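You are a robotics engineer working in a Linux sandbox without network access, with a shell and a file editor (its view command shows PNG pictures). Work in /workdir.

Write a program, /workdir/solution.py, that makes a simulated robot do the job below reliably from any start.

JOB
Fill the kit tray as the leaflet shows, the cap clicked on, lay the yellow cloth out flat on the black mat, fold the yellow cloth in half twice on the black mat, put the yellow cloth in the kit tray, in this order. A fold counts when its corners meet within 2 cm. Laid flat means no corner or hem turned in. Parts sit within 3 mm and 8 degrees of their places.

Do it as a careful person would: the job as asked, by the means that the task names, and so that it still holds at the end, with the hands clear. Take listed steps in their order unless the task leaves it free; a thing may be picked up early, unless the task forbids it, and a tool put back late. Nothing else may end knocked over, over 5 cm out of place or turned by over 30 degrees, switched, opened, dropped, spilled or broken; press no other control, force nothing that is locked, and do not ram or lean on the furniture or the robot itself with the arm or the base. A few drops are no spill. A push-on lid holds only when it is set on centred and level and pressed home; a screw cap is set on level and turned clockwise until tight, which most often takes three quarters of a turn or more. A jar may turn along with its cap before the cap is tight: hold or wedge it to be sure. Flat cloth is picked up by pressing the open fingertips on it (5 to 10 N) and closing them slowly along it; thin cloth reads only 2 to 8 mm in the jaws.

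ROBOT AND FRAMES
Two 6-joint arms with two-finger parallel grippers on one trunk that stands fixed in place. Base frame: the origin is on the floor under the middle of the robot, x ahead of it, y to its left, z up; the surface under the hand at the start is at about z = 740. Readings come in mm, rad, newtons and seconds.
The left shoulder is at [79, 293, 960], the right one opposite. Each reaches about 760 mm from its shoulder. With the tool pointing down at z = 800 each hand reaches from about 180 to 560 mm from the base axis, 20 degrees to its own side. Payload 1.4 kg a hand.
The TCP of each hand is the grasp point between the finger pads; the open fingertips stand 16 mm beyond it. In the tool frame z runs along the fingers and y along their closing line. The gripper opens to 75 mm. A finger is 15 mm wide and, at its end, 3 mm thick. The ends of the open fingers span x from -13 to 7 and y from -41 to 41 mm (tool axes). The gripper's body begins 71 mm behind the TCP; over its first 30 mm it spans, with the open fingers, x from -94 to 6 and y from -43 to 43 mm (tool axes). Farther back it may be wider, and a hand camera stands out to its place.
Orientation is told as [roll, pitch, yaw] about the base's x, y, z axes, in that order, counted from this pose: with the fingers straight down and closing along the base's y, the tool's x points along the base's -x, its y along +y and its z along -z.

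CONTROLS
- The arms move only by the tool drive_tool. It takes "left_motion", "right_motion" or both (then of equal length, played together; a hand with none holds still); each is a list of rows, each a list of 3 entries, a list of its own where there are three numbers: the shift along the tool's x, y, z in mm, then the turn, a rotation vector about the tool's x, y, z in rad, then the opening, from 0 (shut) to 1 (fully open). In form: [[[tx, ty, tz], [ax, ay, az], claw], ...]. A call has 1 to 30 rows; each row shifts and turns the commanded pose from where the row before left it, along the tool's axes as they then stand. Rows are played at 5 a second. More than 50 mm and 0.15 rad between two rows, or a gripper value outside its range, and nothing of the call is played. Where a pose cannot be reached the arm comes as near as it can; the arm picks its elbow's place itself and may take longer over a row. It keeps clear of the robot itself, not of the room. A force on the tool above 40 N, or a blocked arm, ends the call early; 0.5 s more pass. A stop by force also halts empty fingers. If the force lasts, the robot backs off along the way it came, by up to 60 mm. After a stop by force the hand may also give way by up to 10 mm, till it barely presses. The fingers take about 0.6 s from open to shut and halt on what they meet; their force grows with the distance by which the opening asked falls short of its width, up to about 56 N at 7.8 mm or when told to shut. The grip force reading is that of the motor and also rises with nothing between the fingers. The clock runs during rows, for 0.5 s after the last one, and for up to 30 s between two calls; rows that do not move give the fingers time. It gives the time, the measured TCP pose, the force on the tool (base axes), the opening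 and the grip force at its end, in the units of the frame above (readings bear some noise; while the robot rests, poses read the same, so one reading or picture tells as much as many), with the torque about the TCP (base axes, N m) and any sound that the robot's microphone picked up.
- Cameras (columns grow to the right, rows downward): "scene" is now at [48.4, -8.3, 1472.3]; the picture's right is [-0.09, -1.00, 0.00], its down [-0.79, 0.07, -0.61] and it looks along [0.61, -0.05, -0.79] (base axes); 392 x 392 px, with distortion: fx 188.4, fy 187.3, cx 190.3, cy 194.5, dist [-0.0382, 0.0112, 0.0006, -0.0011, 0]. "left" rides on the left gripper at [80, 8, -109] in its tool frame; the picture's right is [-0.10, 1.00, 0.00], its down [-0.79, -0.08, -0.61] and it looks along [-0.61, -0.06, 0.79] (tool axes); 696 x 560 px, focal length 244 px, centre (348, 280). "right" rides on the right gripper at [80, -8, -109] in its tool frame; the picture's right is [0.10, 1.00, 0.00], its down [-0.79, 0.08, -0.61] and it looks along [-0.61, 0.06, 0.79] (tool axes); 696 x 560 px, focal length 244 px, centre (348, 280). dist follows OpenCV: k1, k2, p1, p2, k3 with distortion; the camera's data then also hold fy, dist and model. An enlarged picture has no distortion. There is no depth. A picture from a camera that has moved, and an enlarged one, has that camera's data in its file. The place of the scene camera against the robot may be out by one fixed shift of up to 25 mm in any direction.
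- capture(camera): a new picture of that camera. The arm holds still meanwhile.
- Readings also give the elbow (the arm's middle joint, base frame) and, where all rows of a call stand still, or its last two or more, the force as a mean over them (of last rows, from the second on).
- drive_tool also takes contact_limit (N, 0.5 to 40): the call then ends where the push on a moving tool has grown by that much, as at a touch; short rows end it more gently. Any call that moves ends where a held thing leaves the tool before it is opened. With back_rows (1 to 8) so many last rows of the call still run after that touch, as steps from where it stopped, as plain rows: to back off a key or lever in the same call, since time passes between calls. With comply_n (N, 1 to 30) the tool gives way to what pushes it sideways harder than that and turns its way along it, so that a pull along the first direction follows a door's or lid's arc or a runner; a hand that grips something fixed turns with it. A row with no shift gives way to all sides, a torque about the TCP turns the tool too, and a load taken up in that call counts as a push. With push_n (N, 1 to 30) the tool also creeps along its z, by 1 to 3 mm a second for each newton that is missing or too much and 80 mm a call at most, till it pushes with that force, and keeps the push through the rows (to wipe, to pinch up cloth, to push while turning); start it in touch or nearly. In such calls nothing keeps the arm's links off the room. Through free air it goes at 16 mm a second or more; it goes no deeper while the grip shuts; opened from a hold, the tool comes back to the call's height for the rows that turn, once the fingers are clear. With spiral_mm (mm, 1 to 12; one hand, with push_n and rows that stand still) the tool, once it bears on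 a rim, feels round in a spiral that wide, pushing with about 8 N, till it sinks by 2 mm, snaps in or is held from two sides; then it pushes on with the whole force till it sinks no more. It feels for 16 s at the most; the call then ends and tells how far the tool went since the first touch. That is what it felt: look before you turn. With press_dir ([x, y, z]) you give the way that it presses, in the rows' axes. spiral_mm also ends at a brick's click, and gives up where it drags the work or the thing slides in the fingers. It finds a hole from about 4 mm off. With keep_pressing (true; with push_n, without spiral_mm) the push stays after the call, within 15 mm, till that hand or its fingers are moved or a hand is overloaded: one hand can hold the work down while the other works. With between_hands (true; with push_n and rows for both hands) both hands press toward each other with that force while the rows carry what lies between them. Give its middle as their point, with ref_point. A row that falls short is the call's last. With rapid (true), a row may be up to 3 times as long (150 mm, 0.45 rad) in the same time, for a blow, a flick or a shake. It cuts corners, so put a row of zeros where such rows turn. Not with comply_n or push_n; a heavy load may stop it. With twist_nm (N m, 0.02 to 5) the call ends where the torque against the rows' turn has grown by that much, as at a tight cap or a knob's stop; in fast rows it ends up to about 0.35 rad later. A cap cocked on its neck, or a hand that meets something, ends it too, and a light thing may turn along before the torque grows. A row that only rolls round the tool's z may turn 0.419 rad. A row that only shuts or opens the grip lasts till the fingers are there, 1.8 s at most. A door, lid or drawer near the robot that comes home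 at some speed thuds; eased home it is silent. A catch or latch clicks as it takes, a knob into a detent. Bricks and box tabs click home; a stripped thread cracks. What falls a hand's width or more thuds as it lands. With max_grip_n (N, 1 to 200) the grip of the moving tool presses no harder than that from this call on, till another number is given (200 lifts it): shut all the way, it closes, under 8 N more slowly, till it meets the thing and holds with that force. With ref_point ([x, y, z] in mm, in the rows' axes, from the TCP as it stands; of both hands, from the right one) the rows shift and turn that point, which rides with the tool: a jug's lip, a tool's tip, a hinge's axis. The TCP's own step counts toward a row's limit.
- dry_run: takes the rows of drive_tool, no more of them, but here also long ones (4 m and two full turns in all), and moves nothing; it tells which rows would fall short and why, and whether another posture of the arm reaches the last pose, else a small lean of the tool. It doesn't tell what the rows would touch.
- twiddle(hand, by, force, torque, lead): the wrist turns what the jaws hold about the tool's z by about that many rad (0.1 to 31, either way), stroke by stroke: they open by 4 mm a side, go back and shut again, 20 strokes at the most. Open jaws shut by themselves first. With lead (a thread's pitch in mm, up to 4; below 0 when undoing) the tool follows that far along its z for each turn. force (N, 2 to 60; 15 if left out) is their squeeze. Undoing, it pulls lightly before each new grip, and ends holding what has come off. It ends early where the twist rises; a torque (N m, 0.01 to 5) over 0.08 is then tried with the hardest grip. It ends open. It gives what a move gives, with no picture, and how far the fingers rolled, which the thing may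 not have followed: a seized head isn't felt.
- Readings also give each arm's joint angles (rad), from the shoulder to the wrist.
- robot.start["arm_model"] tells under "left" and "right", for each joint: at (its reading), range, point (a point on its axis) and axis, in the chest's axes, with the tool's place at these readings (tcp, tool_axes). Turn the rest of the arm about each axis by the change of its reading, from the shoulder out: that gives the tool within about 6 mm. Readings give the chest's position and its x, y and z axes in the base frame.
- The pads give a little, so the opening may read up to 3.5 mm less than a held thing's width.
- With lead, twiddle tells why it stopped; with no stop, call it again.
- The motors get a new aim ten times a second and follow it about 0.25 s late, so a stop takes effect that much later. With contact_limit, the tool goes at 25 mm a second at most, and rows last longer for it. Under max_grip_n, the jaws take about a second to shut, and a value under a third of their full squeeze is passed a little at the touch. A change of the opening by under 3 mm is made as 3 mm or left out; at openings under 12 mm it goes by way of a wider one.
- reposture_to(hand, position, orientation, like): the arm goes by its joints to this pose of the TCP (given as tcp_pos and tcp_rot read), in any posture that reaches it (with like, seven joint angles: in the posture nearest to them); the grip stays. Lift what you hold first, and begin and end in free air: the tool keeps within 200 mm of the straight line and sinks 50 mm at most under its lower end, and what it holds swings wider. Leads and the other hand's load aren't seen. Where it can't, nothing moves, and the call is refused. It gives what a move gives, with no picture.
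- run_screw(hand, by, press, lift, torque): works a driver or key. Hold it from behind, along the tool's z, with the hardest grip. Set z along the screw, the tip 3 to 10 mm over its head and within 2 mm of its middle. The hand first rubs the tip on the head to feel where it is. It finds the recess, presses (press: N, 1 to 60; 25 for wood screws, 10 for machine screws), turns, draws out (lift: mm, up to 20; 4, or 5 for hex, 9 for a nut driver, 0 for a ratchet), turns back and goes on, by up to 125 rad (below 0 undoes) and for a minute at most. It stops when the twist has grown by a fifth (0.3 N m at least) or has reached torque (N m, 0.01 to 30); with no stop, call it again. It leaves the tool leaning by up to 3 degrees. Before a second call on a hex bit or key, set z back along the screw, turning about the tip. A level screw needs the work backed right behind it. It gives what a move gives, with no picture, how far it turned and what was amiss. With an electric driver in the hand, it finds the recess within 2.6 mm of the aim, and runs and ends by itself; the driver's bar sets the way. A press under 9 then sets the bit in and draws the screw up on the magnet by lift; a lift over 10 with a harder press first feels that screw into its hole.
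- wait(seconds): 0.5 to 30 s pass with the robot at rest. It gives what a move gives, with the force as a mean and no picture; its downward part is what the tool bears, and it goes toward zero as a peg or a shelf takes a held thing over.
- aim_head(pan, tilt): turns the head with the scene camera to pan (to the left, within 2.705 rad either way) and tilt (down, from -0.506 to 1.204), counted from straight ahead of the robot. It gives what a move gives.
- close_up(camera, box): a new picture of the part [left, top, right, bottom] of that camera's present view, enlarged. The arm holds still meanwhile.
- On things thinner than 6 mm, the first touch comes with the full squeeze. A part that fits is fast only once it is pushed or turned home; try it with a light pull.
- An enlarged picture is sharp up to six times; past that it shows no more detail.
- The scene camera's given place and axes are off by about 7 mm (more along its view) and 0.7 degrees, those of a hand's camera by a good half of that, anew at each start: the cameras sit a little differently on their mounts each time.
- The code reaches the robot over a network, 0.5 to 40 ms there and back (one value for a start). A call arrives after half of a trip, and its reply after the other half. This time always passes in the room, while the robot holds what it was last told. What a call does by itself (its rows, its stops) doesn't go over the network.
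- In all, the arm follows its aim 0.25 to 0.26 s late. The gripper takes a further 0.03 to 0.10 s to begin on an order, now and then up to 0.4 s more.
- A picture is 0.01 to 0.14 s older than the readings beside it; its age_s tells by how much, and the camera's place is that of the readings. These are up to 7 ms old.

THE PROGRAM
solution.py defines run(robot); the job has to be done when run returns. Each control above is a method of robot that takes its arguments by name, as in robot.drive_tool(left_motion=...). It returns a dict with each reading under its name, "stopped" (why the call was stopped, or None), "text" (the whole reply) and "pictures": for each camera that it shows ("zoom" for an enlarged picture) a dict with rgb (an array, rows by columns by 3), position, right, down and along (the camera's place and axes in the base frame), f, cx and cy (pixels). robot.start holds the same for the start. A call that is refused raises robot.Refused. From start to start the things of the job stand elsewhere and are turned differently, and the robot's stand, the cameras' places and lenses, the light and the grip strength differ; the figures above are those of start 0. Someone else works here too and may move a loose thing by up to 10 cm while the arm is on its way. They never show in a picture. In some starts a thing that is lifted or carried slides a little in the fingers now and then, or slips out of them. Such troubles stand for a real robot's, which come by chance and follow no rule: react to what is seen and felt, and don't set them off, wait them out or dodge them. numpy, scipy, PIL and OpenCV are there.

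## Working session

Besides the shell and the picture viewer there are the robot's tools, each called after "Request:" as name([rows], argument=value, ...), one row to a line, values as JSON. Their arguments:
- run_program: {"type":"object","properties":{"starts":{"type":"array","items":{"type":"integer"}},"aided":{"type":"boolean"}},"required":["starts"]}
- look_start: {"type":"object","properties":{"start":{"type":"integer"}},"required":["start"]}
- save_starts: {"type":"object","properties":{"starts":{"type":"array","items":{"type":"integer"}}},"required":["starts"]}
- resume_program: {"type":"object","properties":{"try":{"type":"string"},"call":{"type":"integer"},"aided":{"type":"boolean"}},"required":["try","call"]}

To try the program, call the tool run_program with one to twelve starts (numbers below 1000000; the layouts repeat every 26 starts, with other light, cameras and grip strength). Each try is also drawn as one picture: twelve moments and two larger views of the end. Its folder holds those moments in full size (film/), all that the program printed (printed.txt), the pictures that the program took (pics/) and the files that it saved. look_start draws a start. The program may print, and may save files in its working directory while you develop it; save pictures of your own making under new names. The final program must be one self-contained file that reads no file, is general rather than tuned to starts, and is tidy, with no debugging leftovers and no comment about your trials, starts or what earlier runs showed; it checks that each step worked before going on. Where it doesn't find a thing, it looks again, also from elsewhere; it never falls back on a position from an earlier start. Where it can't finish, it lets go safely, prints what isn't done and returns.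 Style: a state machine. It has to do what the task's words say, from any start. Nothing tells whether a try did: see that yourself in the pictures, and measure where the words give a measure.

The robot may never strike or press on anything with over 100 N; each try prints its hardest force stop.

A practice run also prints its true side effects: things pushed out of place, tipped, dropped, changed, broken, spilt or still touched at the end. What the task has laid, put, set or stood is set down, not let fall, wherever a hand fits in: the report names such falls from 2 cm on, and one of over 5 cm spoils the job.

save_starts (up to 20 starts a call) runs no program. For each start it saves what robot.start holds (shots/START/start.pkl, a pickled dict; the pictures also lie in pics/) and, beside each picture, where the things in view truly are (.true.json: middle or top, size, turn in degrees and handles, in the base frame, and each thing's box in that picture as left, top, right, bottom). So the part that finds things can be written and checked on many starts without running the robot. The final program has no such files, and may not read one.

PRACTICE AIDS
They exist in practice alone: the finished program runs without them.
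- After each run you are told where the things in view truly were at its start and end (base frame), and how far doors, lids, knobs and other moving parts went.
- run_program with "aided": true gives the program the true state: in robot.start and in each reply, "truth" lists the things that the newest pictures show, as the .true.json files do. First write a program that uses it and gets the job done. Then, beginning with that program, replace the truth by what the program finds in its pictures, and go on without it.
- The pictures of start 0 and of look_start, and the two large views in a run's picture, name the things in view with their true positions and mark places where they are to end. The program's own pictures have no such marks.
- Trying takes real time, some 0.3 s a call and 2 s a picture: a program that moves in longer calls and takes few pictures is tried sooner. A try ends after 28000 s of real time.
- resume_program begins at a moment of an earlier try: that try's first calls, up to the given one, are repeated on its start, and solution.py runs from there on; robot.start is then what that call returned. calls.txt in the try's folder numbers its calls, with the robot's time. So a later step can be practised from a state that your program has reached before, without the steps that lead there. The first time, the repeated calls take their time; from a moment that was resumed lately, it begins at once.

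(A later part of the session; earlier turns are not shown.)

Request:
run_program(starts=[279,269,267,263,285,276,268,277,283,264,272,261], aided=true)

```text
start 279: the program ran to its end; ended at 1049 s after 686 calls; force stops 0; side effects: none; picture: runs/180_start279/film.png
truly, at the start (base frame, mm): screen spray middle [473.0, -170.0, 784.0], turned 36.0 degrees; dust brush middle [483.0, -234.0, 776.0], turned -74.0 degrees; swab tube middle [318.0, -202.0, 773.0], turned -100.0 degrees; spray cap middle [494.0, -330.0, 753.0], turned 155.0 degrees; yellow cloth middle [518.0, 171.0, 759.0], its own corners [[553.0, 234.0, 741.0], [548.0, 151.0, 741.0], [476.0, 151.0, 810.0], [473.0, 224.0, 742.0]], 20% lying open; black mat top [344.0, -111.0, 740.0], turned -135.0 degrees; kit tray top [609.0, 10.0, 744.0], turned 59.0 degrees; face plate middle [258.0, -499.0, 755.0], turned -135.0 degrees; panel rest middle [258.0, -499.0, 746.0], turned -135.0 degrees; thumb nut middle [320.0, -397.0, 745.0], turned -135.0 degrees; thumb nut middle [356.0, -434.0, 745.0], turned -135.0 degrees; thumb nut middle [283.0, -361.0, 745.0], turned -135.0 degrees; thumb nut middle [393.0, -471.0, 745.0], turned -135.0 degrees; encoder knob middle [375.0, -573.0, 747.0], turned -135.0 degrees; encoder knob middle [332.0, -615.0, 747.0], turned -135.0 degrees; terminal case middle [134.0, -622.0, 766.0], turned -135.0 degrees
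truly, at the end (base frame, mm): screen spray middle [555.0, 6.0, 787.0], turned 33.0 degrees; dust brush middle [604.0, -27.0, 780.0], turned -62.0 degrees; swab tube middle [650.0, -57.0, 777.0], turned -126.0 degrees; spray cap middle [555.0, 6.0, 823.0], turned -175.0 degrees; yellow cloth middle [373.0, -83.0, 742.0], its own corners [[361.0, -261.0, 744.0], [218.0, -77.0, 763.0], [381.0, 96.0, 741.0], [551.0, -93.0, 741.0]], 97% lying open; black mat top [344.0, -111.0, 740.0], turned -135.0 degrees; kit tray top [669.0, 76.0, 744.0], turned 56.0 degrees; face plate middle [258.0, -499.0, 755.0], turned -135.0 degrees; panel rest middle [258.0, -499.0, 746.0], turned -135.0 degrees; terminal case middle [134.0, -622.0, 766.0], turned -135.0 degrees; thumb nut middle [283.0, -361.0, 745.0], turned -135.0 degrees; thumb nut middle [320.0, -397.0, 745.0], turned -135.0 degrees; encoder knob middle [332.0, -615.0, 747.0], turned -135.0 degrees; thumb nut middle [356.0, -434.0, 745.0], turned -135.0 degrees; encoder knob middle [375.0, -573.0, 747.0], turned -135.0 degrees; thumb nut middle [393.0, -471.0, 745.0], turned -135.0 degrees

start 269: the program ran to its end; ended at 1010 s after 1105 calls; force stops 2, the hardest at 40 N; side effects: none; picture: runs/180_start269/film.png
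truly, at the start (base frame, mm): screen spray middle [595.0, -28.0, 784.0], turned 19.0 degrees; dust brush middle [672.0, -98.0, 776.0], turned 30.0 degrees; swab tube middle [549.0, -305.0, 773.0], turned 41.0 degrees; spray cap middle [510.0, -74.0, 753.0], turned 57.0 degrees; yellow cloth middle [358.0, 97.0, 757.0], its own corners [[337.0, 211.0, 742.0], [381.0, 118.0, 741.0], [454.0, 47.0, 741.0], [262.0, 69.0, 741.0]], 33% lying open; black mat top [422.0, -135.0, 740.0], turned -90.0 degrees; kit tray top [545.0, 154.0, 744.0], turned -90.0 degrees; kit tray middle [545.0, 185.0, 755.0], turned -90.0 degrees; thumb nut middle [555.0, -355.0, 745.0], turned -90.0 degrees; thumb nut middle [607.0, -355.0, 745.0], turned -90.0 degrees; face plate middle [635.0, -470.0, 755.0], turned -90.0 degrees; panel rest middle [635.0, -470.0, 746.0], turned -90.0 degrees
truly, at the end (base frame, mm): screen spray middle [597.0, 276.0, 787.0], turned 94.0 degrees; dust brush middle [696.0, -84.0, 751.0], turned 15.0 degrees; swab tube middle [355.0, -144.0, 773.0], turned 123.0 degrees; spray cap middle [597.0, 276.0, 823.0], turned 96.0 degrees; yellow cloth middle [358.0, 97.0, 757.0], its own corners [[337.0, 211.0, 742.0], [381.0, 118.0, 741.0], [454.0, 47.0, 741.0], [262.0, 69.0, 741.0]], 33% lying open; black mat top [422.0, -135.0, 740.0], turned -90.0 degrees; kit tray top [542.0, 154.0, 744.0], turned -89.0 degrees; thumb nut middle [555.0, -355.0, 745.0], turned -90.0 degrees; thumb nut middle [607.0, -355.0, 745.0], turned -90.0 degrees; thumb nut middle [659.0, -355.0, 745.0], turned -90.0 degrees; thumb nut middle [711.0, -355.0, 745.0], turned -90.0 degrees; kit tray middle [542.0, 185.0, 755.0], turned -89.0 degrees; face plate middle [635.0, -470.0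, 755.0], turned -90.0 degrees; panel rest middle [635.0, -470.0, 746.0], turned -90.0 degrees

start 267: the program ran to its end; ended at 1409 s after 1028 calls; force stops 1, the hardest at 40 N; side effects: none; picture: runs/180_start267/film.png
truly, at the start (base frame, mm): screen spray middle [343.0, -36.0, 784.0], turned -169.0 degrees; dust brush middle [458.0, -394.0, 776.0], turned -154.0 degrees; swab tube middle [561.0, -321.0, 773.0], turned -90.0 degrees; spray cap middle [638.0, -266.0, 753.0], turned 62.0 degrees; yellow cloth middle [308.0, 97.0, 757.0], its own corners [[338.0, 202.0, 741.0], [330.0, 124.0, 741.0], [381.0, 16.0, 752.0], [203.0, 104.0, 741.0]], 33% lying open; black mat top [372.0, -185.0, 740.0], turned -90.0 degrees; kit tray top [495.0, 104.0, 744.0], turned -90.0 degrees; kit tray middle [495.0, 135.0, 755.0], turned -90.0 degrees; thumb nut middle [505.0, -405.0, 745.0], turned -90.0 degrees; thumb nut middle [557.0, -405.0, 745.0], turned -90.0 degrees; face plate middle [585.0, -520.0, 755.0], turned -90.0 degrees; panel rest middle [585.0, -520.0, 746.0], turned -90.0 degrees; thumb nut middle [609.0, -405.0, 745.0], turned -90.0 degrees
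truly, at the end (base frame, mm): screen spray middle [548.0, 226.0, 787.0], turned -61.0 degrees; dust brush middle [489.0, 225.0, 780.0], turned -48.0 degrees; swab tube middle [434.0, 225.0, 777.0], turned 13.0 degrees; spray cap middle [548.0, 226.0, 823.0], turned 87.0 degrees; yellow cloth middle [394.0, -211.0, 748.0], its own corners [[524.0, -191.0, 741.0], [395.0, -240.0, 743.0], [223.0, -198.0, 744.0], [435.0, -66.0, 754.0]], 71% lying open; black mat top [372.0, -185.0, 740.0], turned -90.0 degrees; kit tray top [493.0, 103.0, 744.0], turned -90.0 degrees

start 263: the program ran to its end; ended at 1218 s after 827 calls; force stops 0; side effects: none; picture: runs/180_start263/film.png
truly, at the start (base frame, mm): screen spray middle [361.0, -264.0, 784.0], turned 113.0 degrees; dust brush middle [406.0, -421.0, 776.0], turned 57.0 degrees; swab tube middle [492.0, -264.0, 773.0], turned 162.0 degrees; spray cap middle [584.0, -208.0, 753.0], turned -31.0 degrees; yellow cloth middle [455.0, 75.0, 757.0], its own corners [[552.0, 140.0, 741.0], [493.0, 66.0, 741.0], [445.0, -36.0, 741.0], [396.0, 139.0, 709.0]], 34% lying open; black mat top [344.0, -182.0, 740.0], turned -135.0 degrees; kit tray top [636.0, -64.0, 744.0], turned -135.0 degrees; face plate middle [258.0, -569.0, 755.0], turned -135.0 degrees; panel rest middle [258.0, -569.0, 746.0], turned -135.0 degrees; thumb nut middle [283.0, -431.0, 745.0], turned -135.0 degrees; thumb nut middle [320.0, -468.0, 745.0], turned -135.0 degrees; thumb nut middle [356.0, -505.0, 745.0], turned -135.0 degrees; thumb nut middle [393.0, -542.0, 745.0], turned -135.0 degrees; encoder knob middle [375.0, -644.0, 747.0], turned -135.0 degrees; encoder knob middle [332.0, -686.0, 747.0], turned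 -135.0 degrees; terminal case middle [134.0, -693.0, 766.0], turned -135.0 degrees
truly, at the end (base frame, mm): screen spray middle [763.0, -22.0, 787.0], turned 108.0 degrees; dust brush middle [721.0, 20.0, 780.0], turned 49.0 degrees; swab tube middle [682.0, 59.0, 777.0], turned 134.0 degrees; spray cap middle [763.0, -22.0, 823.0], turned -15.0 degrees; yellow cloth middle [639.0, -68.0, 753.0], its own corners [[653.0, -156.0, 747.0], [636.0, -151.0, 749.0], [631.0, -143.0, 745.0], [633.0, -145.0, 746.0]], 26% lying open; black mat top [344.0, -182.0, 740.0], turned -135.0 degrees; kit tray top [636.0, -68.0, 744.0], turned -135.0 degrees; face plate middle [258.0, -569.0, 755.0], turned -135.0 degrees; panel rest middle [258.0, -569.0, 746.0], turned -135.0 degrees; thumb nut middle [283.0, -431.0, 745.0], turned -135.0 degrees; thumb nut middle [320.0, -468.0, 745.0], turned -135.0 degrees; terminal case middle [134.0, -693.0, 766.0], turned -135.0 degrees; thumb nut middle [356.0, -505.0, 745.0], turned -135.0 degrees; thumb nut middle [393.0, -542.0, 745.0], turned -135.0 degrees; encoder knob middle [375.0, -644.0, 747.0], turned -135.0 degrees; keyboard unit middle [-18.0, -756.0, 745.0], turned -133.0 degrees

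start 285: the program ran to its end; ended at 1177 s after 778 calls; force stops 0; side effects: none; picture: runs/180_start285/film.png
truly, at the start (base frame, mm): screen spray middle [405.0, -93.0, 784.0], turned -49.0 degrees; dust brush middle [409.0, -242.0, 776.0], turned 34.0 degrees; swab tube middle [396.0, -345.0, 773.0], turned 160.0 degrees; spray cap middle [625.0, -222.0, 753.0], turned -60.0 degrees; yellow cloth middle [490.0, 186.0, 756.0], its own corners [[579.0, 260.0, 742.0], [522.0, 176.0, 741.0], [499.0, 85.0, 741.0], [429.0, 244.0, 710.0]], 32% lying open; black mat top [344.0, -111.0, 740.0], turned -135.0 degrees; kit tray top [620.0, -12.0, 744.0], turned 46.0 degrees; thumb nut middle [283.0, -361.0, 745.0], turned -135.0 degrees; thumb nut middle [320.0, -397.0, 745.0], turned -135.0 degrees; kit tray middle [599.0, -35.0, 755.0], turned 46.0 degrees; thumb nut middle [356.0, -434.0, 745.0], turned -135.0 degrees; thumb nut middle [393.0, -471.0, 745.0], turned -135.0 degrees; face plate middle [258.0, -499.0, 755.0], turned -135.0 degrees; panel rest middle [258.0, -499.0, 746.0], turned -135.0 degrees
truly, at the end (base frame, mm): screen spray middle [492.0, -69.0, 787.0], turned -38.0 degrees; dust brush middle [535.0, -108.0, 780.0], turned 24.0 degrees; swab tube middle [575.0, -146.0, 777.0], turned -176.0 degrees; spray cap middle [492.0, -69.0, 823.0], turned -61.0 degrees; yellow cloth middle [611.0, -17.0, 749.0], its own corners [[532.0, -50.0, 748.0], [530.0, -47.0, 751.0], [528.0, -41.0, 751.0], [536.0, -48.0, 745.0]], 27% lying open; black mat top [344.0, -111.0, 740.0], turned -135.0 degrees; kit tray top [617.0, -18.0, 744.0], turned 47.0 degrees; face plate middle [258.0, -499.0, 755.0], turned -135.0 degrees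; panel rest middle [258.0, -499.0, 746.0], turned -135.0 degrees; terminal case middle [134.0, -622.0, 766.0], turned -135.0 degrees; thumb nut middle [283.0, -361.0, 745.0], turned -135.0 degrees; thumb nut middle [320.0, -397.0, 745.0], turned -135.0 degrees; thumb nut middle [356.0, -434.0, 745.0], turned -135.0 degrees; encoder knob middle [332.0, -615.0, 747.0], turned -135.0 degrees; encoder knob middle [375.0, -573.0, 747.0], turned -135.0 degrees; thumb nut middle [393.0, -471.0, 745.0], turned -135.0 degrees

start 276: the program ran to its end; ended at 824 s after 593 calls; force stops 0; side effects: none; picture: runs/180_start276/film.png
truly, at the start (base frame, mm): screen spray middle [545.0, -217.0, 784.0], turned -69.0 degrees; dust brush middle [352.0, -346.0, 776.0], turned -124.0 degrees; swab tube middle [483.0, -255.0, 773.0], turned 131.0 degrees; spray cap middle [406.0, -228.0, 753.0], turned -134.0 degrees; yellow cloth middle [486.0, 100.0, 758.0], its own corners [[581.0, 169.0, 742.0], [512.0, 98.0, 741.0], [483.0, -9.0, 741.0], [422.0, 170.0, 741.0]], 32% lying open; black mat top [309.0, -146.0, 740.0], turned -135.0 degrees; kit tray top [600.0, -29.0, 744.0], turned -135.0 degrees; face plate middle [223.0, -534.0, 755.0], turned -135.0 degrees; panel rest middle [223.0, -534.0, 746.0], turned -135.0 degrees; thumb nut middle [284.0, -433.0, 745.0], turned -135.0 degrees; thumb nut middle [321.0, -470.0, 745.0], turned -135.0 degrees; thumb nut middle [247.0, -396.0, 745.0], turned -135.0 degrees; thumb nut middle [358.0, -506.0, 745.0], turned -135.0 degrees; encoder knob middle [339.0, -608.0, 747.0], turned -135.0 degrees; encoder knob middle [297.0, -651.0, 747.0], turned -135.0 degrees; terminal case middle [99.0, -658.0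, 766.0], turned -135.0 degrees
truly, at the end (base frame, mm): screen spray middle [730.0, 14.0, 787.0], turned -38.0 degrees; dust brush middle [688.0, 57.0, 780.0], turned -126.0 degrees; swab tube middle [650.0, 95.0, 777.0], turned 130.0 degrees; spray cap middle [730.0, 14.0, 823.0], turned -128.0 degrees; yellow cloth middle [603.0, -28.0, 749.0], its own corners [[607.0, -112.0, 749.0], [620.0, -108.0, 745.0], [616.0, -112.0, 746.0], [631.0, -108.0, 748.0]], 27% lying open; black mat top [309.0, -146.0, 740.0], turned -135.0 degrees; kit tray top [603.0, -31.0, 744.0], turned -136.0 degrees; face plate middle [223.0, -534.0, 755.0], turned -135.0 degrees; panel rest middle [223.0, -534.0, 746.0], turned -135.0 degrees; terminal case middle [99.0, -658.0, 766.0], turned -135.0 degrees; thumb nut middle [247.0, -396.0, 745.0], turned -135.0 degrees; thumb nut middle [284.0, -433.0, 745.0], turned -135.0 degrees; thumb nut middle [321.0, -470.0, 745.0], turned -135.0 degrees; encoder knob middle [297.0, -651.0, 747.0], turned -135.0 degrees; thumb nut middle [358.0, -506.0, 745.0], turned -135.0 degrees; encoder knob middle [339.0, -608.0, 747.0], turned -135.0 degrees

start 268: the program ran to its end; ended at 1051 s after 662 calls; force stops 0; side effects: none; picture: runs/180_start268/film.png
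truly, at the start (base frame, mm): screen spray middle [650.0, -217.0, 784.0], turned 125.0 degrees; dust brush middle [503.0, -258.0, 776.0], turned 79.0 degrees; swab tube middle [568.0, -76.0, 773.0], turned 95.0 degrees; spray cap middle [413.0, -80.0, 753.0], turned 53.0 degrees; yellow cloth middle [354.0, 12.0, 758.0], its own corners [[311.0, 114.0, 741.0], [366.0, 37.0, 741.0], [449.0, 2.0, 745.0], [270.0, -38.0, 741.0]], 30% lying open; black mat top [422.0, -235.0, 740.0], turned -90.0 degrees; kit tray top [545.0, 54.0, 744.0], turned -90.0 degrees; kit tray middle [545.0, 85.0, 755.0], turned -90.0 degrees; thumb nut middle [555.0, -455.0, 745.0], turned -90.0 degrees; thumb nut middle [607.0, -455.0, 745.0], turned -90.0 degrees
truly, at the end (base frame, mm): screen spray middle [597.0, 177.0, 787.0], turned -160.0 degrees; dust brush middle [536.0, 176.0, 780.0], turned 176.0 degrees; swab tube middle [482.0, 176.0, 777.0], turned 171.0 degrees; spray cap middle [597.0, 177.0, 823.0], turned 87.0 degrees; yellow cloth middle [550.0, 54.0, 749.0], its own corners [[603.0, -14.0, 749.0], [602.0, -11.0, 745.0], [607.0, -8.0, 745.0], [606.0, -11.0, 748.0]], 26% lying open; black mat top [422.0, -235.0, 740.0], turned -90.0 degrees; kit tray top [541.0, 54.0, 744.0], turned -90.0 degrees

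start 277: the program ran to its end; ended at 910 s after 673 calls; force stops 0; side effects: none; picture: runs/180_start277/film.png
truly, at the start (base frame, mm): screen spray middle [667.0, 347.0, 784.0], turned -114.0 degrees; dust brush middle [595.0, 169.0, 776.0], turned -62.0 degrees; swab tube middle [460.0, -7.0, 773.0], turned -99.0 degrees; spray cap middle [569.0, 325.0, 753.0], turned -84.0 degrees; yellow cloth middle [308.0, 519.0, 759.0], its own corners [[339.0, 642.0, 743.0], [315.0, 533.0, 741.0], [382.0, 456.0, 741.0], [211.0, 513.0, 741.0]], 31% lying open; black mat top [372.0, 215.0, 740.0], turned -90.0 degrees; kit tray top [495.0, 504.0, 744.0], turned -90.0 degrees; keyboard unit middle [522.0, -447.0, 745.0], turned -88.0 degrees; terminal case middle [585.0, -295.0, 766.0], turned -90.0 degrees; kit tray middle [495.0, 535.0, 755.0], turned -90.0 degrees; display unit middle [612.0, -447.0, 744.0], turned -92.0 degrees; cell cradle middle [535.0, -570.0, 744.0], turned -90.0 degrees; face plate middle [585.0, -120.0, 755.0], turned -90.0 degrees; panel rest middle [585.0, -120.0, 746.0], turned -90.0 degrees; thumb nut middle [505.0, -5.0, 745.0], turned -90.0 degrees
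truly, at the end (base frame, mm): screen spray middle [546.0, 625.0, 787.0], turned -48.0 degrees; dust brush middle [486.0, 623.0, 780.0], turned -31.0 degrees; swab tube middle [431.0, 622.0, 777.0], turned 3.0 degrees; spray cap middle [546.0, 625.0, 823.0], turned -51.0 degrees; yellow cloth middle [384.0, 192.0, 744.0], its own corners [[502.0, 65.0, 742.0], [252.0, 88.0, 741.0], [278.0, 221.0, 741.0], [486.0, 282.0, 741.0]], 80% lying open; black mat top [372.0, 215.0, 740.0], turned -90.0 degrees; kit tray top [492.0, 501.0, 744.0], turned -89.0 degrees; kit tray middle [491.0, 532.0, 755.0], turned -89.0 degrees

start 283: the program ran to its end; ended at 1017 s after 698 calls; force stops 0; side effects: none; picture: runs/180_start283/film.png
truly, at the start (base frame, mm): screen spray middle [567.0, -276.0, 784.0], turned 59.0 degrees; dust brush middle [495.0, -146.0, 776.0], turned 145.0 degrees; swab tube middle [615.0, -99.0, 773.0], turned -67.0 degrees; spray cap middle [530.0, -403.0, 753.0], turned -85.0 degrees; yellow cloth middle [413.0, 120.0, 757.0], its own corners [[423.0, 237.0, 741.0], [435.0, 137.0, 741.0], [498.0, 65.0, 758.0], [335.0, 94.0, 741.0]], 32% lying open; black mat top [472.0, -185.0, 740.0], turned -90.0 degrees; kit tray top [595.0, 104.0, 744.0], turned -90.0 degrees; kit tray middle [595.0, 135.0, 755.0], turned -90.0 degrees; thumb nut middle [605.0, -405.0, 745.0], turned -90.0 degrees
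truly, at the end (base frame, mm): screen spray middle [650.0, 223.0, 787.0], turned 175.0 degrees; dust brush middle [592.0, 223.0, 780.0], turned -150.0 degrees; swab tube middle [537.0, 221.0, 777.0], turned 13.0 degrees; spray cap middle [650.0, 223.0, 823.0], turned 40.0 degrees; yellow cloth middle [604.0, 99.0, 748.0], its own corners [[665.0, 36.0, 748.0], [662.0, 36.0, 749.0], [659.0, 34.0, 750.0], [662.0, 37.0, 746.0]], 26% lying open; black mat top [472.0, -185.0, 740.0], turned -90.0 degrees; kit tray top [596.0, 100.0, 744.0], turned -89.0 degrees

start 264: the program ran to its end; ended at 945 s after 633 calls; force stops 0; side effects: none; picture: runs/180_start264/film.png
truly, at the start (base frame, mm): screen spray middle [440.0, 189.0, 784.0], turned 10.0 degrees; dust brush middle [627.0, -40.0, 776.0], turned -26.0 degrees; swab tube middle [621.0, 192.0, 773.0], turned 64.0 degrees; spray cap middle [448.0, 21.0, 753.0], turned 166.0 degrees; yellow cloth middle [371.0, 444.0, 761.0], its own corners [[367.0, 542.0, 742.0], [368.0, 466.0, 741.0], [448.0, 373.0, 741.0], [295.0, 443.0, 741.0]], 29% lying open; black mat top [422.0, 115.0, 740.0], turned -90.0 degrees; kit tray top [545.0, 404.0, 744.0], turned -90.0 degrees; kit tray middle [545.0, 435.0, 755.0], turned -90.0 degrees; terminal case middle [635.0, -395.0, 766.0], turned -90.0 degrees; keyboard unit middle [572.0, -547.0, 745.0], turned -88.0 degrees; face plate middle [635.0, -220.0, 755.0], turned -90.0 degrees; thumb nut middle [555.0, -105.0, 745.0], turned -90.0 degrees; panel rest middle [635.0, -220.0, 746.0], turned -90.0 degrees; thumb nut middle [607.0, -105.0, 745.0], turned -90.0 degrees
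truly, at the end (base frame, mm): screen spray middle [599.0, 526.0, 787.0], turned 71.0 degrees; dust brush middle [539.0, 525.0, 780.0], turned 28.0 degrees; swab tube middle [484.0, 524.0, 777.0], turned 108.0 degrees; spray cap middle [599.0, 526.0, 823.0], turned -141.0 degrees; yellow cloth middle [431.0, 124.0, 742.0], its own corners [[551.0, -3.0, 749.0], [313.0, 0.0, 741.0], [305.0, 250.0, 741.0], [560.0, 251.0, 741.0]], 98% lying open; black mat top [422.0, 115.0, 740.0], turned -90.0 degrees; kit tray top [543.0, 403.0, 744.0], turned -89.0 degrees

start 272: the program ran to its end; ended at 1022 s after 710 calls; force stops 0; side effects: none; picture: runs/180_start272/film.png
truly, at the start (base frame, mm): screen spray middle [649.0, -163.0, 784.0], turned -98.0 degrees; dust brush middle [632.0, -79.0, 776.0], turned 135.0 degrees; swab tube middle [649.0, 9.0, 773.0], turned -146.0 degrees; spray cap middle [415.0, -130.0, 753.0], turned 46.0 degrees; yellow cloth middle [341.0, 195.0, 759.0], its own corners [[353.0, 307.0, 741.0], [361.0, 215.0, 741.0], [421.0, 116.0, 741.0], [245.0, 197.0, 741.0]], 32% lying open; black mat top [422.0, -135.0, 740.0], turned -90.0 degrees; kit tray top [545.0, 154.0, 744.0], turned -90.0 degrees; kit tray middle [545.0, 185.0, 755.0], turned -90.0 degrees; thumb nut middle [555.0, -355.0, 745.0], turned -90.0 degrees; thumb nut middle [607.0, -355.0, 745.0], turned -90.0 degrees
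truly, at the end (base frame, mm): screen spray middle [600.0, 275.0, 787.0], turned 14.0 degrees; dust brush middle [540.0, 275.0, 780.0], turned -155.0 degrees; swab tube middle [485.0, 275.0, 777.0], turned -82.0 degrees; spray cap middle [600.0, 275.0, 823.0], turned 92.0 degrees; yellow cloth middle [547.0, 152.0, 749.0], its own corners [[608.0, 91.0, 747.0], [608.0, 95.0, 750.0], [599.0, 88.0, 749.0], [603.0, 91.0, 745.0]], 26% lying open; black mat top [422.0, -135.0, 740.0], turned -90.0 degrees; kit tray top [543.0, 153.0, 744.0], turned -90.0 degrees

start 261: the program ran to its end; ended at 1051 s after 775 calls; force stops 0; side effects: none; picture: runs/180_start261/film.png
truly, at the start (base frame, mm): screen spray middle [452.0, 51.0, 784.0], turned -21.0 degrees; dust brush middle [631.0, -18.0, 776.0], turned -145.0 degrees; swab tube middle [613.0, 40.0, 773.0], turned 82.0 degrees; spray cap middle [372.0, 131.0, 753.0], turned -147.0 degrees; yellow cloth middle [282.0, 377.0, 756.0], its own corners [[271.0, 496.0, 742.0], [249.0, 396.0, 741.0], [366.0, 311.0, 741.0], [185.0, 366.0, 738.0]], 33% lying open; black mat top [372.0, 65.0, 740.0], turned -90.0 degrees; kit tray top [495.0, 354.0, 744.0], turned -90.0 degrees; kit tray middle [495.0, 385.0, 755.0], turned -90.0 degrees; thumb nut middle [505.0, -155.0, 745.0], turned -90.0 degrees; face plate middle [585.0, -270.0, 755.0], turned -90.0 degrees; terminal case middle [585.0, -445.0, 766.0], turned -90.0 degrees; panel rest middle [585.0, -270.0, 746.0], turned -90.0 degrees; thumb nut middle [557.0, -155.0, 745.0], turned -90.0 degrees; keyboard unit middle [522.0, -597.0, 745.0], turned -88.0 degrees; thumb nut middle [609.0, -155.0, 745.0], turned -90.0 degrees; display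 unit middle [612.0, -597.0, 744.0], turned -92.0 degrees
truly, at the end (base frame, mm): screen spray middle [551.0, 489.0, 787.0], turned 79.0 degrees; dust brush middle [491.0, 487.0, 780.0], turned -106.0 degrees; swab tube middle [436.0, 486.0, 777.0], turned 131.0 degrees; spray cap middle [551.0, 489.0, 823.0], turned -97.0 degrees; yellow cloth middle [290.0, 90.0, 749.0], its own corners [[303.0, 124.0, 743.0], [412.0, 50.0, 742.0], [198.0, -39.0, 745.0], [266.0, 134.0, 741.0]], 50% lying open; black mat top [372.0, 65.0, 740.0], turned -90.0 degrees; kit tray top [499.0, 366.0, 744.0], turned -88.0 degrees
```

```bash
cd /workdir; for s in 279 267 277 264 261 263 285 276 268 283 272; do echo "== $s: $(grep -c '^#' runs/180_start$s/log.txt) looks; $(grep '^STATE' runs/180_start$s/log.txt | awk '{print $2}' | grep -v -E 'survey|flatten|fill|calibrate' | uniq -c | awk '{printf "%s%s ", $2, ($1>1? "x"$1:"")}')"; grep TROUBLE runs/180_start$s/log.txt | cut -c1-110 | uniq -c; echo "   open: $(grep -o 'open [0-9.]*' runs/180_start$s/log.txt | awk '{printf "%s ", $2}')"; tail -1 runs/180_start$s/printed.txt | cut -c1-150; done
```

```text
== 279: 15 looks; place_tray lay_outx2 smoothx2 halve quarter pack lay_out crumple lay_outx5 smooth lay_out 
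      1 TROUBLE the cloth was not held by its middle
      1 TROUBLE a hand was stopped on its way: stopped in row 2 (right hand): the held thing left the tool; the comman
      1 TROUBLE the cloth was not held by its corners
   open: 0.2 0.52 0.97 0.98 0.98 0.28 0.28 0.27 0.31 0.29 0.39 0.91 0.95 0.93 0.97 
== 267: 15 looks; lay_outx3 halve smooth lay_out halve quarter packx3 lay_out crumple lay_outx3 
      2 TROUBLE the cap did not get to its place
      1 TROUBLE the cap was not picked up
      1 TROUBLE the cloth was not held on its middle line
      1 TROUBLE the cloth was not held by its corners
   open: 0.33 0.39 0.92 1.0 0.96 0.96 0.99 0.27 0.27 0.26 0.26 0.23 0.25 0.38 0.71 
== 277: 15 looks; lay_outx2 smoothx2 lay_out smoothx2 lay_out smoothx2 lay_out smoothx2 lay_out smoothx2 lay_outx2 
   open: 0.31 0.39 0.95 0.99 0.91 0.99 0.91 1.0 0.93 0.99 0.91 1.0 0.92 0.96 0.8 
== 264: 15 looks; lay_outx3 smooth lay_outx2 smooth lay_outx2 smooth lay_out smoothx2 lay_outx2 
   open: 0.29 0.41 0.93 0.95 0.92 0.96 0.95 0.88 0.92 0.96 0.91 0.97 0.93 0.95 0.98 
== 261: 15 looks; lay_outx3 smoothx2 halve quarter pack lay_out crumple lay_outx5 crumple lay_out 
      1 TROUBLE the left hand cannot reach [533. 178. 758.]
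      3 TROUBLE the cloth was not held by its corners
      1 TROUBLE a hand was stopped on its way: stopped in row 2 (right hand): the held thing left the tool; the comman
   open: 0.33 0.4 0.82 0.99 0.95 1.0 0.28 0.28 0.26 0.3 0.31 0.32 0.33 0.27 0.5 
== 263: 15 looks; fetch_trayx4 place_tray lay_outx3 smoothx2 halve smooth halve smooth halve lay_out halve quarter packx2 inspect 
      3 TROUBLE the cloth was not held on its middle line
   open: 0.34 0.47 0.88 0.97 0.97 0.99 0.93 0.95 0.95 0.98 0.93 1.0 0.26 0.26 0.16 0.26 
== 285: 14 looks; place_tray lay_outx6 smooth lay_out smooth halve quarter pack turn_tray place_tray packx2 place_tray inspect 
      1 TROUBLE the cloth was not held by its corners
   open: 0.32 0.44 0.8 0.83 0.78 0.93 0.93 0.89 0.99 1.0 0.27 0.27 0.28 0.18 0.27 
== 276: 7 looks; fetch_trayx4 place_tray lay_outx2 smooth halve quarter packx2 inspect 
      1 TROUBLE the right hand cannot reach [488. -43. 848.]
   open: 0.32 0.93 0.98 0.99 0.26 0.26 0.16 0.27 
== 268: 7 looks; clear lay_outx2 smooth halve quarter packx2 inspect 
      1 TROUBLE the cap is not in view
   open: 0.3 0.74 0.98 0.99 0.28 0.28 0.15 0.26 
== 283: 13 looks; lay_outx6 smooth lay_out smooth halve quarter packx2 inspect 
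      1 TROUBLE the cloth was not held by its corners
   open: 0.32 0.44 0.46 0.45 0.61 0.94 0.96 0.91 0.99 0.99 0.28 0.28 0.17 0.26 
== 272: 12 looks; lay_outx5 crumple lay_outx2 smooth halve quarter packx2 inspect 
   open: 0.32 0.41 0.42 0.42 0.44 0.26 0.44 0.98 0.98 0.27 0.27 0.17 0.26 
```

```bash
cd /workdir; grep -v -E "stands|peeked" runs/180_start269/log.txt | cut -c1-150 | head -70; cat runs/180_start269/printed.txt | tail -3 | cut -c1-200
```

```text
STATE calibrate 0.0 0 0
STATE survey 66.2 6 67
STATE fill 66.9 8 81
spray insert left tilt 0.7 [590. 276. 744.]
   sight spray [ 1.6  1.7 -0.3]
   gap 30.8 miss [ 0.6  0.4 -1. ]
   in hand [-1.1 -0.1 -1.2] [ 0. -1. -0.] [np.float64(0.79), np.float64(0.71)]
   hole [-0.9  5.3] 0.9 0.93
   hole [-0.7  5.1] 0.7 0.89
   lined up 2 [-0.3 -0.1] height 4.8
   dipped 12.5 [ -2.3  -0.2 -11.6] [1.5 0.2 1. ]
   in 1.0 [-0.8  0.   2.2] 0
STATE survey 101.8 10 117
STATE fill 107.3 11 126
cap insert left tilt 0.5 [585. 276. 810.]
   sight cap [1.5 2.1 0.3]
   gap 23.8 miss [-0.4  0.6 -2.3]
   in hand [-2.2 -0.2  2.2] [ 0.   0.2 -0. ] [np.float64(1.0), np.float64(0.88)]
   spray [-0.1  3.   0.2] [ 0.1 -0.3] 0.66
   spray [ 0.4  3.4 -0.1] [ 0.1 -0.3] 0.63
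   lined up 1 [ 0.1 -0.1] height 6.5
   dipped 2.5 [-3.4 -0.3 -5.7] [-5.6  0.5 -0.6]
   lined up 3 [-0.2 -0. ] height 4.8
   dipped 16.0 [ 3.5 -0.1 -1.8] [-3.1 -1.4  3.8]
   spray [3.6 3.2 0.9] [ 0.2 -0.4] 0.7
   in hand [-0.1 -0.1  0.1] [ 0.  -0.1 -0. ] [np.float64(1.0), np.float64(1.0)]
   by touch [-4.3  0.4  0. ] moved [-4.   0.3  2.8]
   spray [1.8 2.1 1.1] [0.1 0. ] 0.72
   spray [ 1.7  1.2 -0.1] [ 0.1 -0. ] 0.69
   lined up 7 [-0.6  0.5] height 3.2
   dipped 2.5 [ 1.3  0.4 -2.5] [-2.5  0.3  1. ]
   lined up 1 [-0.1 -0.2] height 5.1
   dipped 16.0 [4.2 0.2 0.1] [-7.   1.1  5.1]
   spray [ 2.8  1.2 -1.2] [ 0.1 -0. ] 0.67
   in hand [-1.6 -0.1  3.5] [-0.   0.2  0. ] [np.float64(0.96), np.float64(0.28)]
   by touch [ 3.9 -0.1  0. ] moved [-1.7  0.1  1.1]
   spray [2.2 1.3 1.3] [0.1 0. ] 0.75
   spray [2.3 1.1 0. ] [ 0.1 -0. ] 0.72
   lined up 5 [0.6 0.1] height 0.3
   dipped 2.5 [-0.4 -0.4 -4.8] [-4.3 -0.6  0.3]
   lined up 2 [ 0.2 -0.4] height 6.1
   dipped 2.0 [-2.  -0.4 -5.7] [-5.7  1.1 -0.3]
   in 0.5 [-2.7  0.9  1.2] 0
   pressed 6 -1.6 [ 0.5 -0.4  6.7] 0
   pressed 10 -3.4 [-2.6  0.3 10.9] 1
STATE survey 172.4 13 203
STATE fill 177.1 14 210
relay 1.149734145845044 0.754811453700873
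brush set_down right tilt 0.6 [502. -36. 740.]
   sight brush [6.9 6.7 0.1]
   gap 23.9 miss [-15.3  -4.7 -26.5]
TROUBLE the brush was not picked up
STATE survey 206.4 17 238
STATE fill 207.1 18 246
relay 1.2176384991867988 0.8067795537501826
brush set_down right tilt 0.6 [ 402. -136.  740.]
   sight brush [6.6 5.3 0.1]
   gap 25.3 miss [-19.4  -2.5 -34. ]
TROUBLE the brush was not picked up
STATE survey 235.8 22 279
STATE fill 236.5 23 292
relay inf inf
tube set_down right tilt 0.2 [ 352. -136.  740.]
   sight tube [ 2.9  2.8 -0.1]
   gap 24.9 miss [-0.4 -0.3  0. ]
   in hand [-2.2  0.2  2. ] [-0.1 -3.4  0. ] [np.float64(1.0), np.float64(1.0)]
STATE survey 262.5 26 318
STATE fill 267.9 28 331
relay inf inf
tube set_down right tilt 0.2 [ 352. -136.  740.]
```

```bash
cd /workdir; for s in 279 267 261 263 276 285 268 283 272; do echo "== $s"; awk '/STATE halve/{f=1} /STATE (lay_out|smooth|crumple)/{f=0} f' runs/180_start$s/log.txt | grep -E "flaps (left|right)|lean|pinned near|slip|down near|out near|pat|^#|TROUBLE" | grep -v MARK | sed 's/np.float64//g; s/, /,/g; s/ near / /; s/call [0-9]* //' | cut -c1-135; done
```

```text
== 279
   flaps left 115.0 112.0 gap 2.3
   flaps right 111.0 113.5 gap 2.2
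   lean [('left',(0.45),(-0.2)),('right',(0.45),(0.2))]
    pinned [-1,9,4] [1,10,3] far [4,4,3] [6,-2,1] tip [38,-103,7] max 257
   slip gap 2.4 right cost 0.18 [0.7 1.1] [0.8 0.9] floor 1.2
    slip [4,13,8] [6,15,7] far [4,4,3] [6,-2,1] tip [27,-26,8] max 253
    down [9,6,10] [7,15,8] far [4,3,5] [6,-3,1] tip [-19,-29,12] max 19
    out [14,12,3] [8,22,1] far [5,4,2] [7,-1,1] tip [18,-26,53] max 23
    pat [14,12,1] [8,22,3] far [5,4,1] [7,-1,0] tip [-6,-4,5] max 23
    patted [11,12,2] [5,20,1] far [3,2,2] [4,-3,1] tip [-8,-4,39] max 23
#6 area 17898 sides [147. 127. 129. 126.] diag [184. 190.] nicks [ 5.4 17.   0.1  0.5] bulge 5.4
#7 area 18008 sides [126. 147. 128. 130.] diag [191. 184.] nicks [ 0.5  5.1 17.3  0.1] bulge 4.8
== 267
   flaps left 116.0 113.0 gap 2.3
   flaps right 98.5 126.0 gap 2.3
TROUBLE the cloth was not held on its middle line
#5 area 62570 sides [240. 253. 249. 250.] diag [351. 351.] nicks [0.4 0.8 1.3 1.1] bulge 7.8
   flaps left 114.0 116.0 gap 2.3
   flaps right 111.0 114.5 gap 2.3
   lean [('left',(0.64),(-0.25)),('right',(0.46),(0.05))]
    pinned [-3,0,2] [-2,-4,1] far [1,9,3] [3,6,1] tip [37,-109,5] max 256
   slip gap 3.0 right cost 0.3 [0.7 1.1] [0.8 0.9] floor -2.4
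    slip [-2,-1,8] [-1,-7,7] far [1,9,3] [4,6,1] tip [21,-29,6] max 256
    down [-11,4,24] [-12,3,25] far [7,5,5] [6,5,1] tip [-20,-28,10] max 30
    out [6,1,6] [1,2,16] far [7,5,4] [6,5,1] tip [18,-26,59] max 16
    pat [6,0,3] [1,2,3] far [7,4,2] [6,5,1] tip [-7,-5,5] max 6
    patted [5,0,4] [-1,1,12] far [5,4,3] [4,5,1] tip [-11,-7,42] max 13
#8 area 16583 sides [127. 125. 127. 125.] diag [174. 182.] nicks [0.3 0.2 0.3 0.1] bulge 1.3
#9 area 16659 sides [127. 123. 127. 126.] diag [174. 182.] nicks [0.2 0.1 0.4 1.2] bulge 1.6
   slip gap 3.2 right cost 0.24 [0.6 1.1] [0.8 0.9] floor 0.1
    slip [0,-4,6] [4,0,10] far [-121,1,12] [-124,-13,24] tip [33,-29,10] max 21
#10 area 16076 sides [127. 127. 132. 116.] diag [180. 175.] nicks [ 0.7  0.4  1.6 13.4] bulge 3.6
#11 area 16169 sides [127. 127. 132. 116.] diag [179. 176.] nicks [ 0.2  0.3  1.6 14.1] bulge 3.7
== 261
   flaps left 113.5 111.0 gap 2.2
   flaps right 112.0 117.0 gap 2.2
   lean [('left',(0.46),(0.05)),('right',(0.45),(-0.25))]
    pinned [-1,2,1] [-4,-3,2] far [0,-5,1] [2,5,3] tip [41,-107,7] max 256
   slip gap 2.5 left cost 0.49 [0.9 1.1] [0.6 0.9] floor -3.2
    slip [16,22,1] [12,20,1] far [4,-9,1] [6,1,3] tip [28,-28,3] max 245
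    down [-1,12,11] [-13,29,12] far [1,-2,1] [3,8,2] tip [-20,-30,10] max 35
    out [-5,18,12] [-16,31,8] far [2,-3,1] [4,6,2] tip [23,-36,59] max 38
    pat [-4,15,13] [-17,30,14] far [1,-3,1] [4,6,1] tip [-11,-8,6] max 39
    patted [-7,17,12] [-20,30,10] far [-1,-4,1] [1,5,2] tip [-12,-9,42] max 39
#7 area 17572 sides [124. 124. 147. 130.] diag [176. 194.] nicks [ 0.7  4.3  0.9 15.3] bulge 3.1
#8 area 17669 sides [125. 125. 146. 130.] diag [177. 194.] nicks [ 0.8  4.3  1.1 14.8] bulge 3.1
== 263
   flaps left 117.0 96.5 gap 2.3
TROUBLE the cloth was not held on its middle line
#7 area 60523 sides [251. 235. 247. 243.] diag [348. 342.] nicks [2.3 1.8 1.6 0.9] bulge 8.7
   flaps left 115.5 96.5 gap 2.3
TROUBLE the cloth was not held on its middle line
#9 area 61349 sides [253. 234. 249. 246.] diag [349. 345.] nicks [2.3 1.4 0.6 1. ] bulge 6.7
   flaps left 114.5 82.5 gap 2.3
TROUBLE the cloth was not held on its middle line
#11 area 60137 sides [253. 229. 245. 244.] diag [343. 344.] nicks [2.4 0.9 2.5 1.5] bulge 7.2
   flaps left 115.5 103.0 gap 2.3
   flaps right 110.5 112.5 gap 2.3
   lean [('left',(0.23),(-0.25)),('right',(0.46),(0.05))]
    pinned [3,3,1] [-3,5,2] far [-2,2,2] [8,-6,1] tip [40,-105,6] max 261
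   slip gap 2.7 right cost 0.24 [0.7 1.1] [0.8 0.9] floor -0.6
    slip [4,4,5] [-1,5,11] far [-2,2,2] [8,-6,1] tip [25,-27,8] max 259
    down [5,4,10] [9,1,13] far [2,-2,1] [9,-10,1] tip [-14,-31,11] max 17
    out [5,4,2] [23,-14,9] far [2,0,1] [10,-10,1] tip [25,-26,61] max 26
    pat [5,6,4] [22,-15,3] far [2,1,1] [9,-8,0] tip [-1,-10,5] max 27
    patted [4,7,3] [22,-13,6] far [1,1,1] [8,-7,1] tip [0,-5,45] max 26
#13 area 16557 sides [124. 122. 128. 131.] diag [179. 177.] nicks [3.6 4.8 0.1 0.4] bulge 8.1
#14 area 16392 sides [124. 120. 127. 128.] diag [175. 179.] nicks [3.8 2.2 0.2 0.9] bulge 5.7
   slip gap 4.7 right cost 0.23 [0.7 1.1] [0.8 0.9] floor 0.1
    slip [8,7,14] [8,-6,9] far [-125,-8,25] [-120,-9,16] tip [33,-30,9] max 23
    down [-348,56,18] [-317,57,11] far [-331,51,32] [-328,55,22] tip [-310,84,13] max 32
    out [-344,52,8] [-318,51,5] far [-326,47,9] [-321,49,6] tip [-275,56,81] max 26
    pat [-345,53,5] [-319,52,5] far [-327,48,9] [-323,51,6] tip [-330,66,6] max 25
    patted [-345,53,7] [-320,51,5] far [-329,47,9] [-323,51,6] tip [-330,66,45] max 26
#15 area 15730 sides [125. 119. 119. 128.] diag [166. 181.] nicks [0.2 1.1 1.3 0.6] bulge 7.4
== 276
   flaps left 113.0 113.0 gap 2.2
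   flaps right 110.5 111.0 gap 2.2
   lean [('left',(0.0),(-0.15)),('right',(0.43),(0.34))]
    pinned [3,0,1] [0,0,3] far [3,-7,1] [7,-16,1] tip [38,-105,8] max 257
   slip gap 2.9 right cost 0.24 [0.7 1.1] [0.8 0.9] floor 2.1
    slip [4,1,6] [4,-17,18] far [3,-7,1] [6,-15,1] tip [24,-28,9] max 253
    down [-3,3,11] [-2,-20,19] far [-3,-4,4] [1,-12,1] tip [-17,-32,13] max 24
    out [-7,7,5] [9,-15,4] far [-3,-5,1] [1,-13,1] tip [19,-30,55] max 27
    pat [-7,7,1] [8,-15,3] far [-3,-4,1] [1,-13,0] tip [-4,-6,7] max 26
    patted [-8,6,5] [7,-15,4] far [-4,-5,1] [1,-14,1] tip [-6,-8,41] max 26
#5 area 16154 sides [123. 124. 124. 123.] diag [176. 174.] nicks [3.1 0.1 0.8 0.5] bulge 3.4
#6 area 15975 sides [121. 124. 123. 124.] diag [178. 170.] nicks [4.1 1.4 0.1 0.5] bulge 3.4
   slip gap 5.7 right cost 0.32 [0.7 1.1] [0.8 0.9] floor 1.2
    slip [7,-5,9] [-1,-13,24] far [-105,-1,3] [-105,4,7] tip [29,-27,8] max 29
    down [-337,18,17] [-333,14,33] far [-336,20,11] [-348,24,14] tip [-315,45,14] max 26
    out [-341,14,6] [-333,9,9] far [-343,18,5] [-353,23,8] tip [-276,17,75] max 24
    pat [-341,14,5] [-333,9,7] far [-343,18,4] [-352,23,8] tip [-331,24,9] max 23
    patted [-340,12,6] [-332,8,9] far [-342,18,5] [-352,23,8] tip [-329,22,40] max 24
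#7 area 16665 sides [129. 129. 130. 126.] diag [168. 194.] nicks [ 0.7  8.4  1.3 11.8] bulge 3.9
== 285
   flaps left 116.5 119.5 gap 2.2
   flaps right 112.5 116.0 gap 2.2
   lean [('left',(0.23),(-0.3)),('right',(0.46),(0.0))]
    pinned [-3,3,1] [-1,5,1] far [4,2,1] [4,9,8] tip [36,-106,6] max 258
   slip gap 2.6 right cost 0.24 [0.7 1.1] [0.8 0.9] floor 0.4
    slip [-2,7,7] [0,4,10] far [4,2,1] [3,8,8] tip [24,-26,9] max 256
    down [3,11,15] [1,4,14] far [7,0,1] [7,7,7] tip [-21,-26,13] max 18
    out [4,14,6] [9,7,6] far [7,2,1] [9,7,4] tip [16,-24,54] max 14
    pat [3,13,3] [8,8,3] far [7,2,1] [8,8,1] tip [-9,-3,6] max 13
    patted [2,14,6] [7,7,6] far [6,2,1] [7,7,4] tip [-11,-3,40] max 13
#11 area 17484 sides [136. 128. 132. 124.] diag [182. 185.] nicks [3.1 1.  0.8 1.7] bulge 1.9
#12 area 17480 sides [136. 128. 132. 124.] diag [182. 185.] nicks [2.9 1.1 1.9 1.8] bulge 1.7
#13 area 17491 sides [136. 127. 132. 125.] diag [182. 185.] nicks [3.3 1.3 2.7 2.3] bulge 1.3
   slip gap 4.8 right cost 0.51 [0.6 1.1] [0.7 0.9] floor 0.4
    slip [4,-2,15] [6,-1,9] far [-138,-11,19] [-124,-6,1] tip [31,-30,8] max 23
    down [-344,7,21] [-346,10,15] far [-339,2,28] [-338,16,5] tip [-317,35,13] max 27
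    out [-345,3,11] [-347,6,7] far [-340,0,11] [-344,10,5] tip [-278,7,75] max 12
#14 area 16120 sides [128. 131. 121. 117.] diag [185. 166.] nicks [2.1 0.2 1.2 0.6] bulge 6.2
== 268
   flaps left 112.0 109.5 gap 2.0
   flaps right 111.0 118.0 gap 2.0
   lean [('left',(0.74),(-0.43)),('right',(0.46),(0.0))]
    pinned [-4,5,5] [-7,5,4] far [-2,10,3] [-1,11,5] tip [37,-105,5] max 256
   slip gap 2.4 right cost 0.28 [0.7 1.1] [0.7 0.9] floor -0.5
    slip [-1,11,10] [-5,11,8] far [-2,10,3] [-1,11,5] tip [24,-26,6] max 254
    down [-3,10,11] [-3,20,14] far [-1,10,1] [1,11,3] tip [-30,-24,12] max 17
    out [1,12,5] [-4,22,3] far [-1,10,1] [1,10,3] tip [6,-22,53] max 13
    pat [1,12,3] [-4,22,3] far [-1,10,1] [1,11,2] tip [-17,3,4] max 13
    patted [-4,8,5] [-9,18,3] far [-6,5,1] [-5,6,3] tip [-22,-1,37] max 13
#5 area 17468 sides [139. 124. 131. 125.] diag [183. 184.] nicks [5.4 0.1 0.5 0.5] bulge 3.0
#6 area 17574 sides [140. 123. 129. 128.] diag [184. 184.] nicks [7.7 0.2 0.5 1.2] bulge 3.6
   slip gap 4.8 right cost 0.36 [0.6 1.1] [0.6 0.9] floor 0.1
    slip [5,-3,10] [0,-7,15] far [-128,4,7] [-128,1,5] tip [30,-28,7] max 17
    down [-95,148,15] [-94,142,21] far [-94,152,8] [-92,149,10] tip [-59,157,13] max 17
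    out [-101,151,8] [-101,147,9] far [-100,154,5] [-98,149,5] tip [-36,115,73] max 8
    pat [-101,151,8] [-101,147,8] far [-100,154,5] [-98,149,5] tip [-86,153,10] max 8
    patted [-101,151,8] [-101,147,9] far [-100,154,5] [-98,149,5] tip [-86,149,37] max 8
#7 area 16043 sides [124. 121. 125. 124.] diag [173. 176.] nicks [0.5 0.4 0.2 0.4] bulge 2.0
== 283
   flaps left 116.0 119.0 gap 2.1
   flaps right 111.5 117.5 gap 2.3
   lean [('left',(0.78),(-0.3)),('right',(0.46),(0.05))]
    pinned [0,4,5] [-7,-1,1] far [-1,7,5] [1,9,7] tip [35,-105,6] max 259
   slip gap 2.6 right cost 0.19 [0.7 1.1] [0.8 0.9] floor 0.5
    slip [0,4,9] [-5,5,10] far [-1,7,5] [1,9,7] tip [22,-28,9] max 256
    down [-7,4,10] [-2,10,17] far [2,7,6] [2,9,8] tip [-27,-27,13] max 12
    out [-2,10,5] [-5,15,5] far [2,8,2] [4,9,4] tip [10,-23,56] max 11
    pat [-2,10,5] [-5,16,5] far [2,8,2] [4,9,4] tip [-16,-3,10] max 11
    patted [-2,10,5] [-5,15,5] far [2,8,2] [4,9,4] tip [-17,-4,40] max 11
#11 area 17513 sides [137. 125. 131. 126.] diag [185. 183.] nicks [7.6 0.  0.4 0.2] bulge 2.8
#12 area 17506 sides [137. 125. 130. 128.] diag [184. 183.] nicks [8.1 0.4 0.2 1.5] bulge 2.3
   slip gap 3.9 right cost 0.38 [0.6 1.1] [0.6 0.9] floor 1.0
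    slip [8,-5,13] [6,-8,19] far [-125,3,8] [-124,1,6] tip [31,-31,10] max 17
    down [-162,180,17] [-161,178,25] far [-165,185,12] [-162,185,10] tip [-125,189,15] max 17
    out [-166,179,9] [-164,176,10] far [-169,181,8] [-165,180,6] tip [-101,150,79] max 7
#13 area 15700 sides [122. 121. 124. 123.] diag [169. 178.] nicks [0.2 0.2 1.2 0.1] bulge 2.5
== 272
   flaps left 115.5 114.0 gap 2.1
   flaps right 113.0 112.5 gap 2.3
   lean [('left',(0.65),(-0.15)),('right',(0.46),(0.15))]
    pinned [1,-8,3] [-4,-7,1] far [-1,2,3] [-1,7,3] tip [39,-106,5] max 253
   slip gap 3.0 right cost 0.2 [0.7 1.1] [0.7 0.9] floor -2.2
    slip [5,-6,5] [0,-4,1] far [-1,2,3] [-1,7,3] tip [24,-28,5] max 249
    down [-8,-3,11] [-5,5,10] far [-2,4,3] [0,8,5] tip [-27,-28,12] max 15
    out [-2,2,7] [-9,13,5] far [-1,4,2] [1,7,4] tip [8,-26,53] max 13
    pat [-3,1,3] [-9,12,4] far [-2,3,1] [0,7,2] tip [-14,-3,5] max 13
    patted [-3,1,5] [-11,11,5] far [-3,4,1] [-1,7,3] tip [-16,-3,37] max 13
#10 area 17217 sides [134. 126. 129. 124.] diag [180. 182.] nicks [5.3 0.4 0.1 0.2] bulge 3.8
#11 area 17290 sides [135. 126. 129. 124.] diag [181. 183.] nicks [5.5 0.4 0.2 0.4] bulge 2.9
   slip gap 5.8 right cost 0.29 [0.6 1.1] [0.7 0.9] floor -0.8
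    slip [5,-7,19] [10,4,8] far [-123,-1,5] [-122,0,9] tip [31,-28,6] max 17
    down [-244,160,27] [-251,162,13] far [-247,164,12] [-249,165,16] tip [-216,180,13] max 16
    out [-249,157,10] [-257,162,7] far [-252,162,5] [-255,166,11] tip [-187,146,74] max 11
    pat [-252,160,10] [-258,165,6] far [-253,164,5] [-257,169,8] tip [-241,170,8] max 11
    patted [-249,158,9] [-257,163,7] far [-252,162,5] [-256,167,10] tip [-240,167,41] max 11
#12 area 16305 sides [129. 123. 124. 123.] diag [169. 184.] nicks [0.1 1.9 0.5 0.5] bulge 7.8
```

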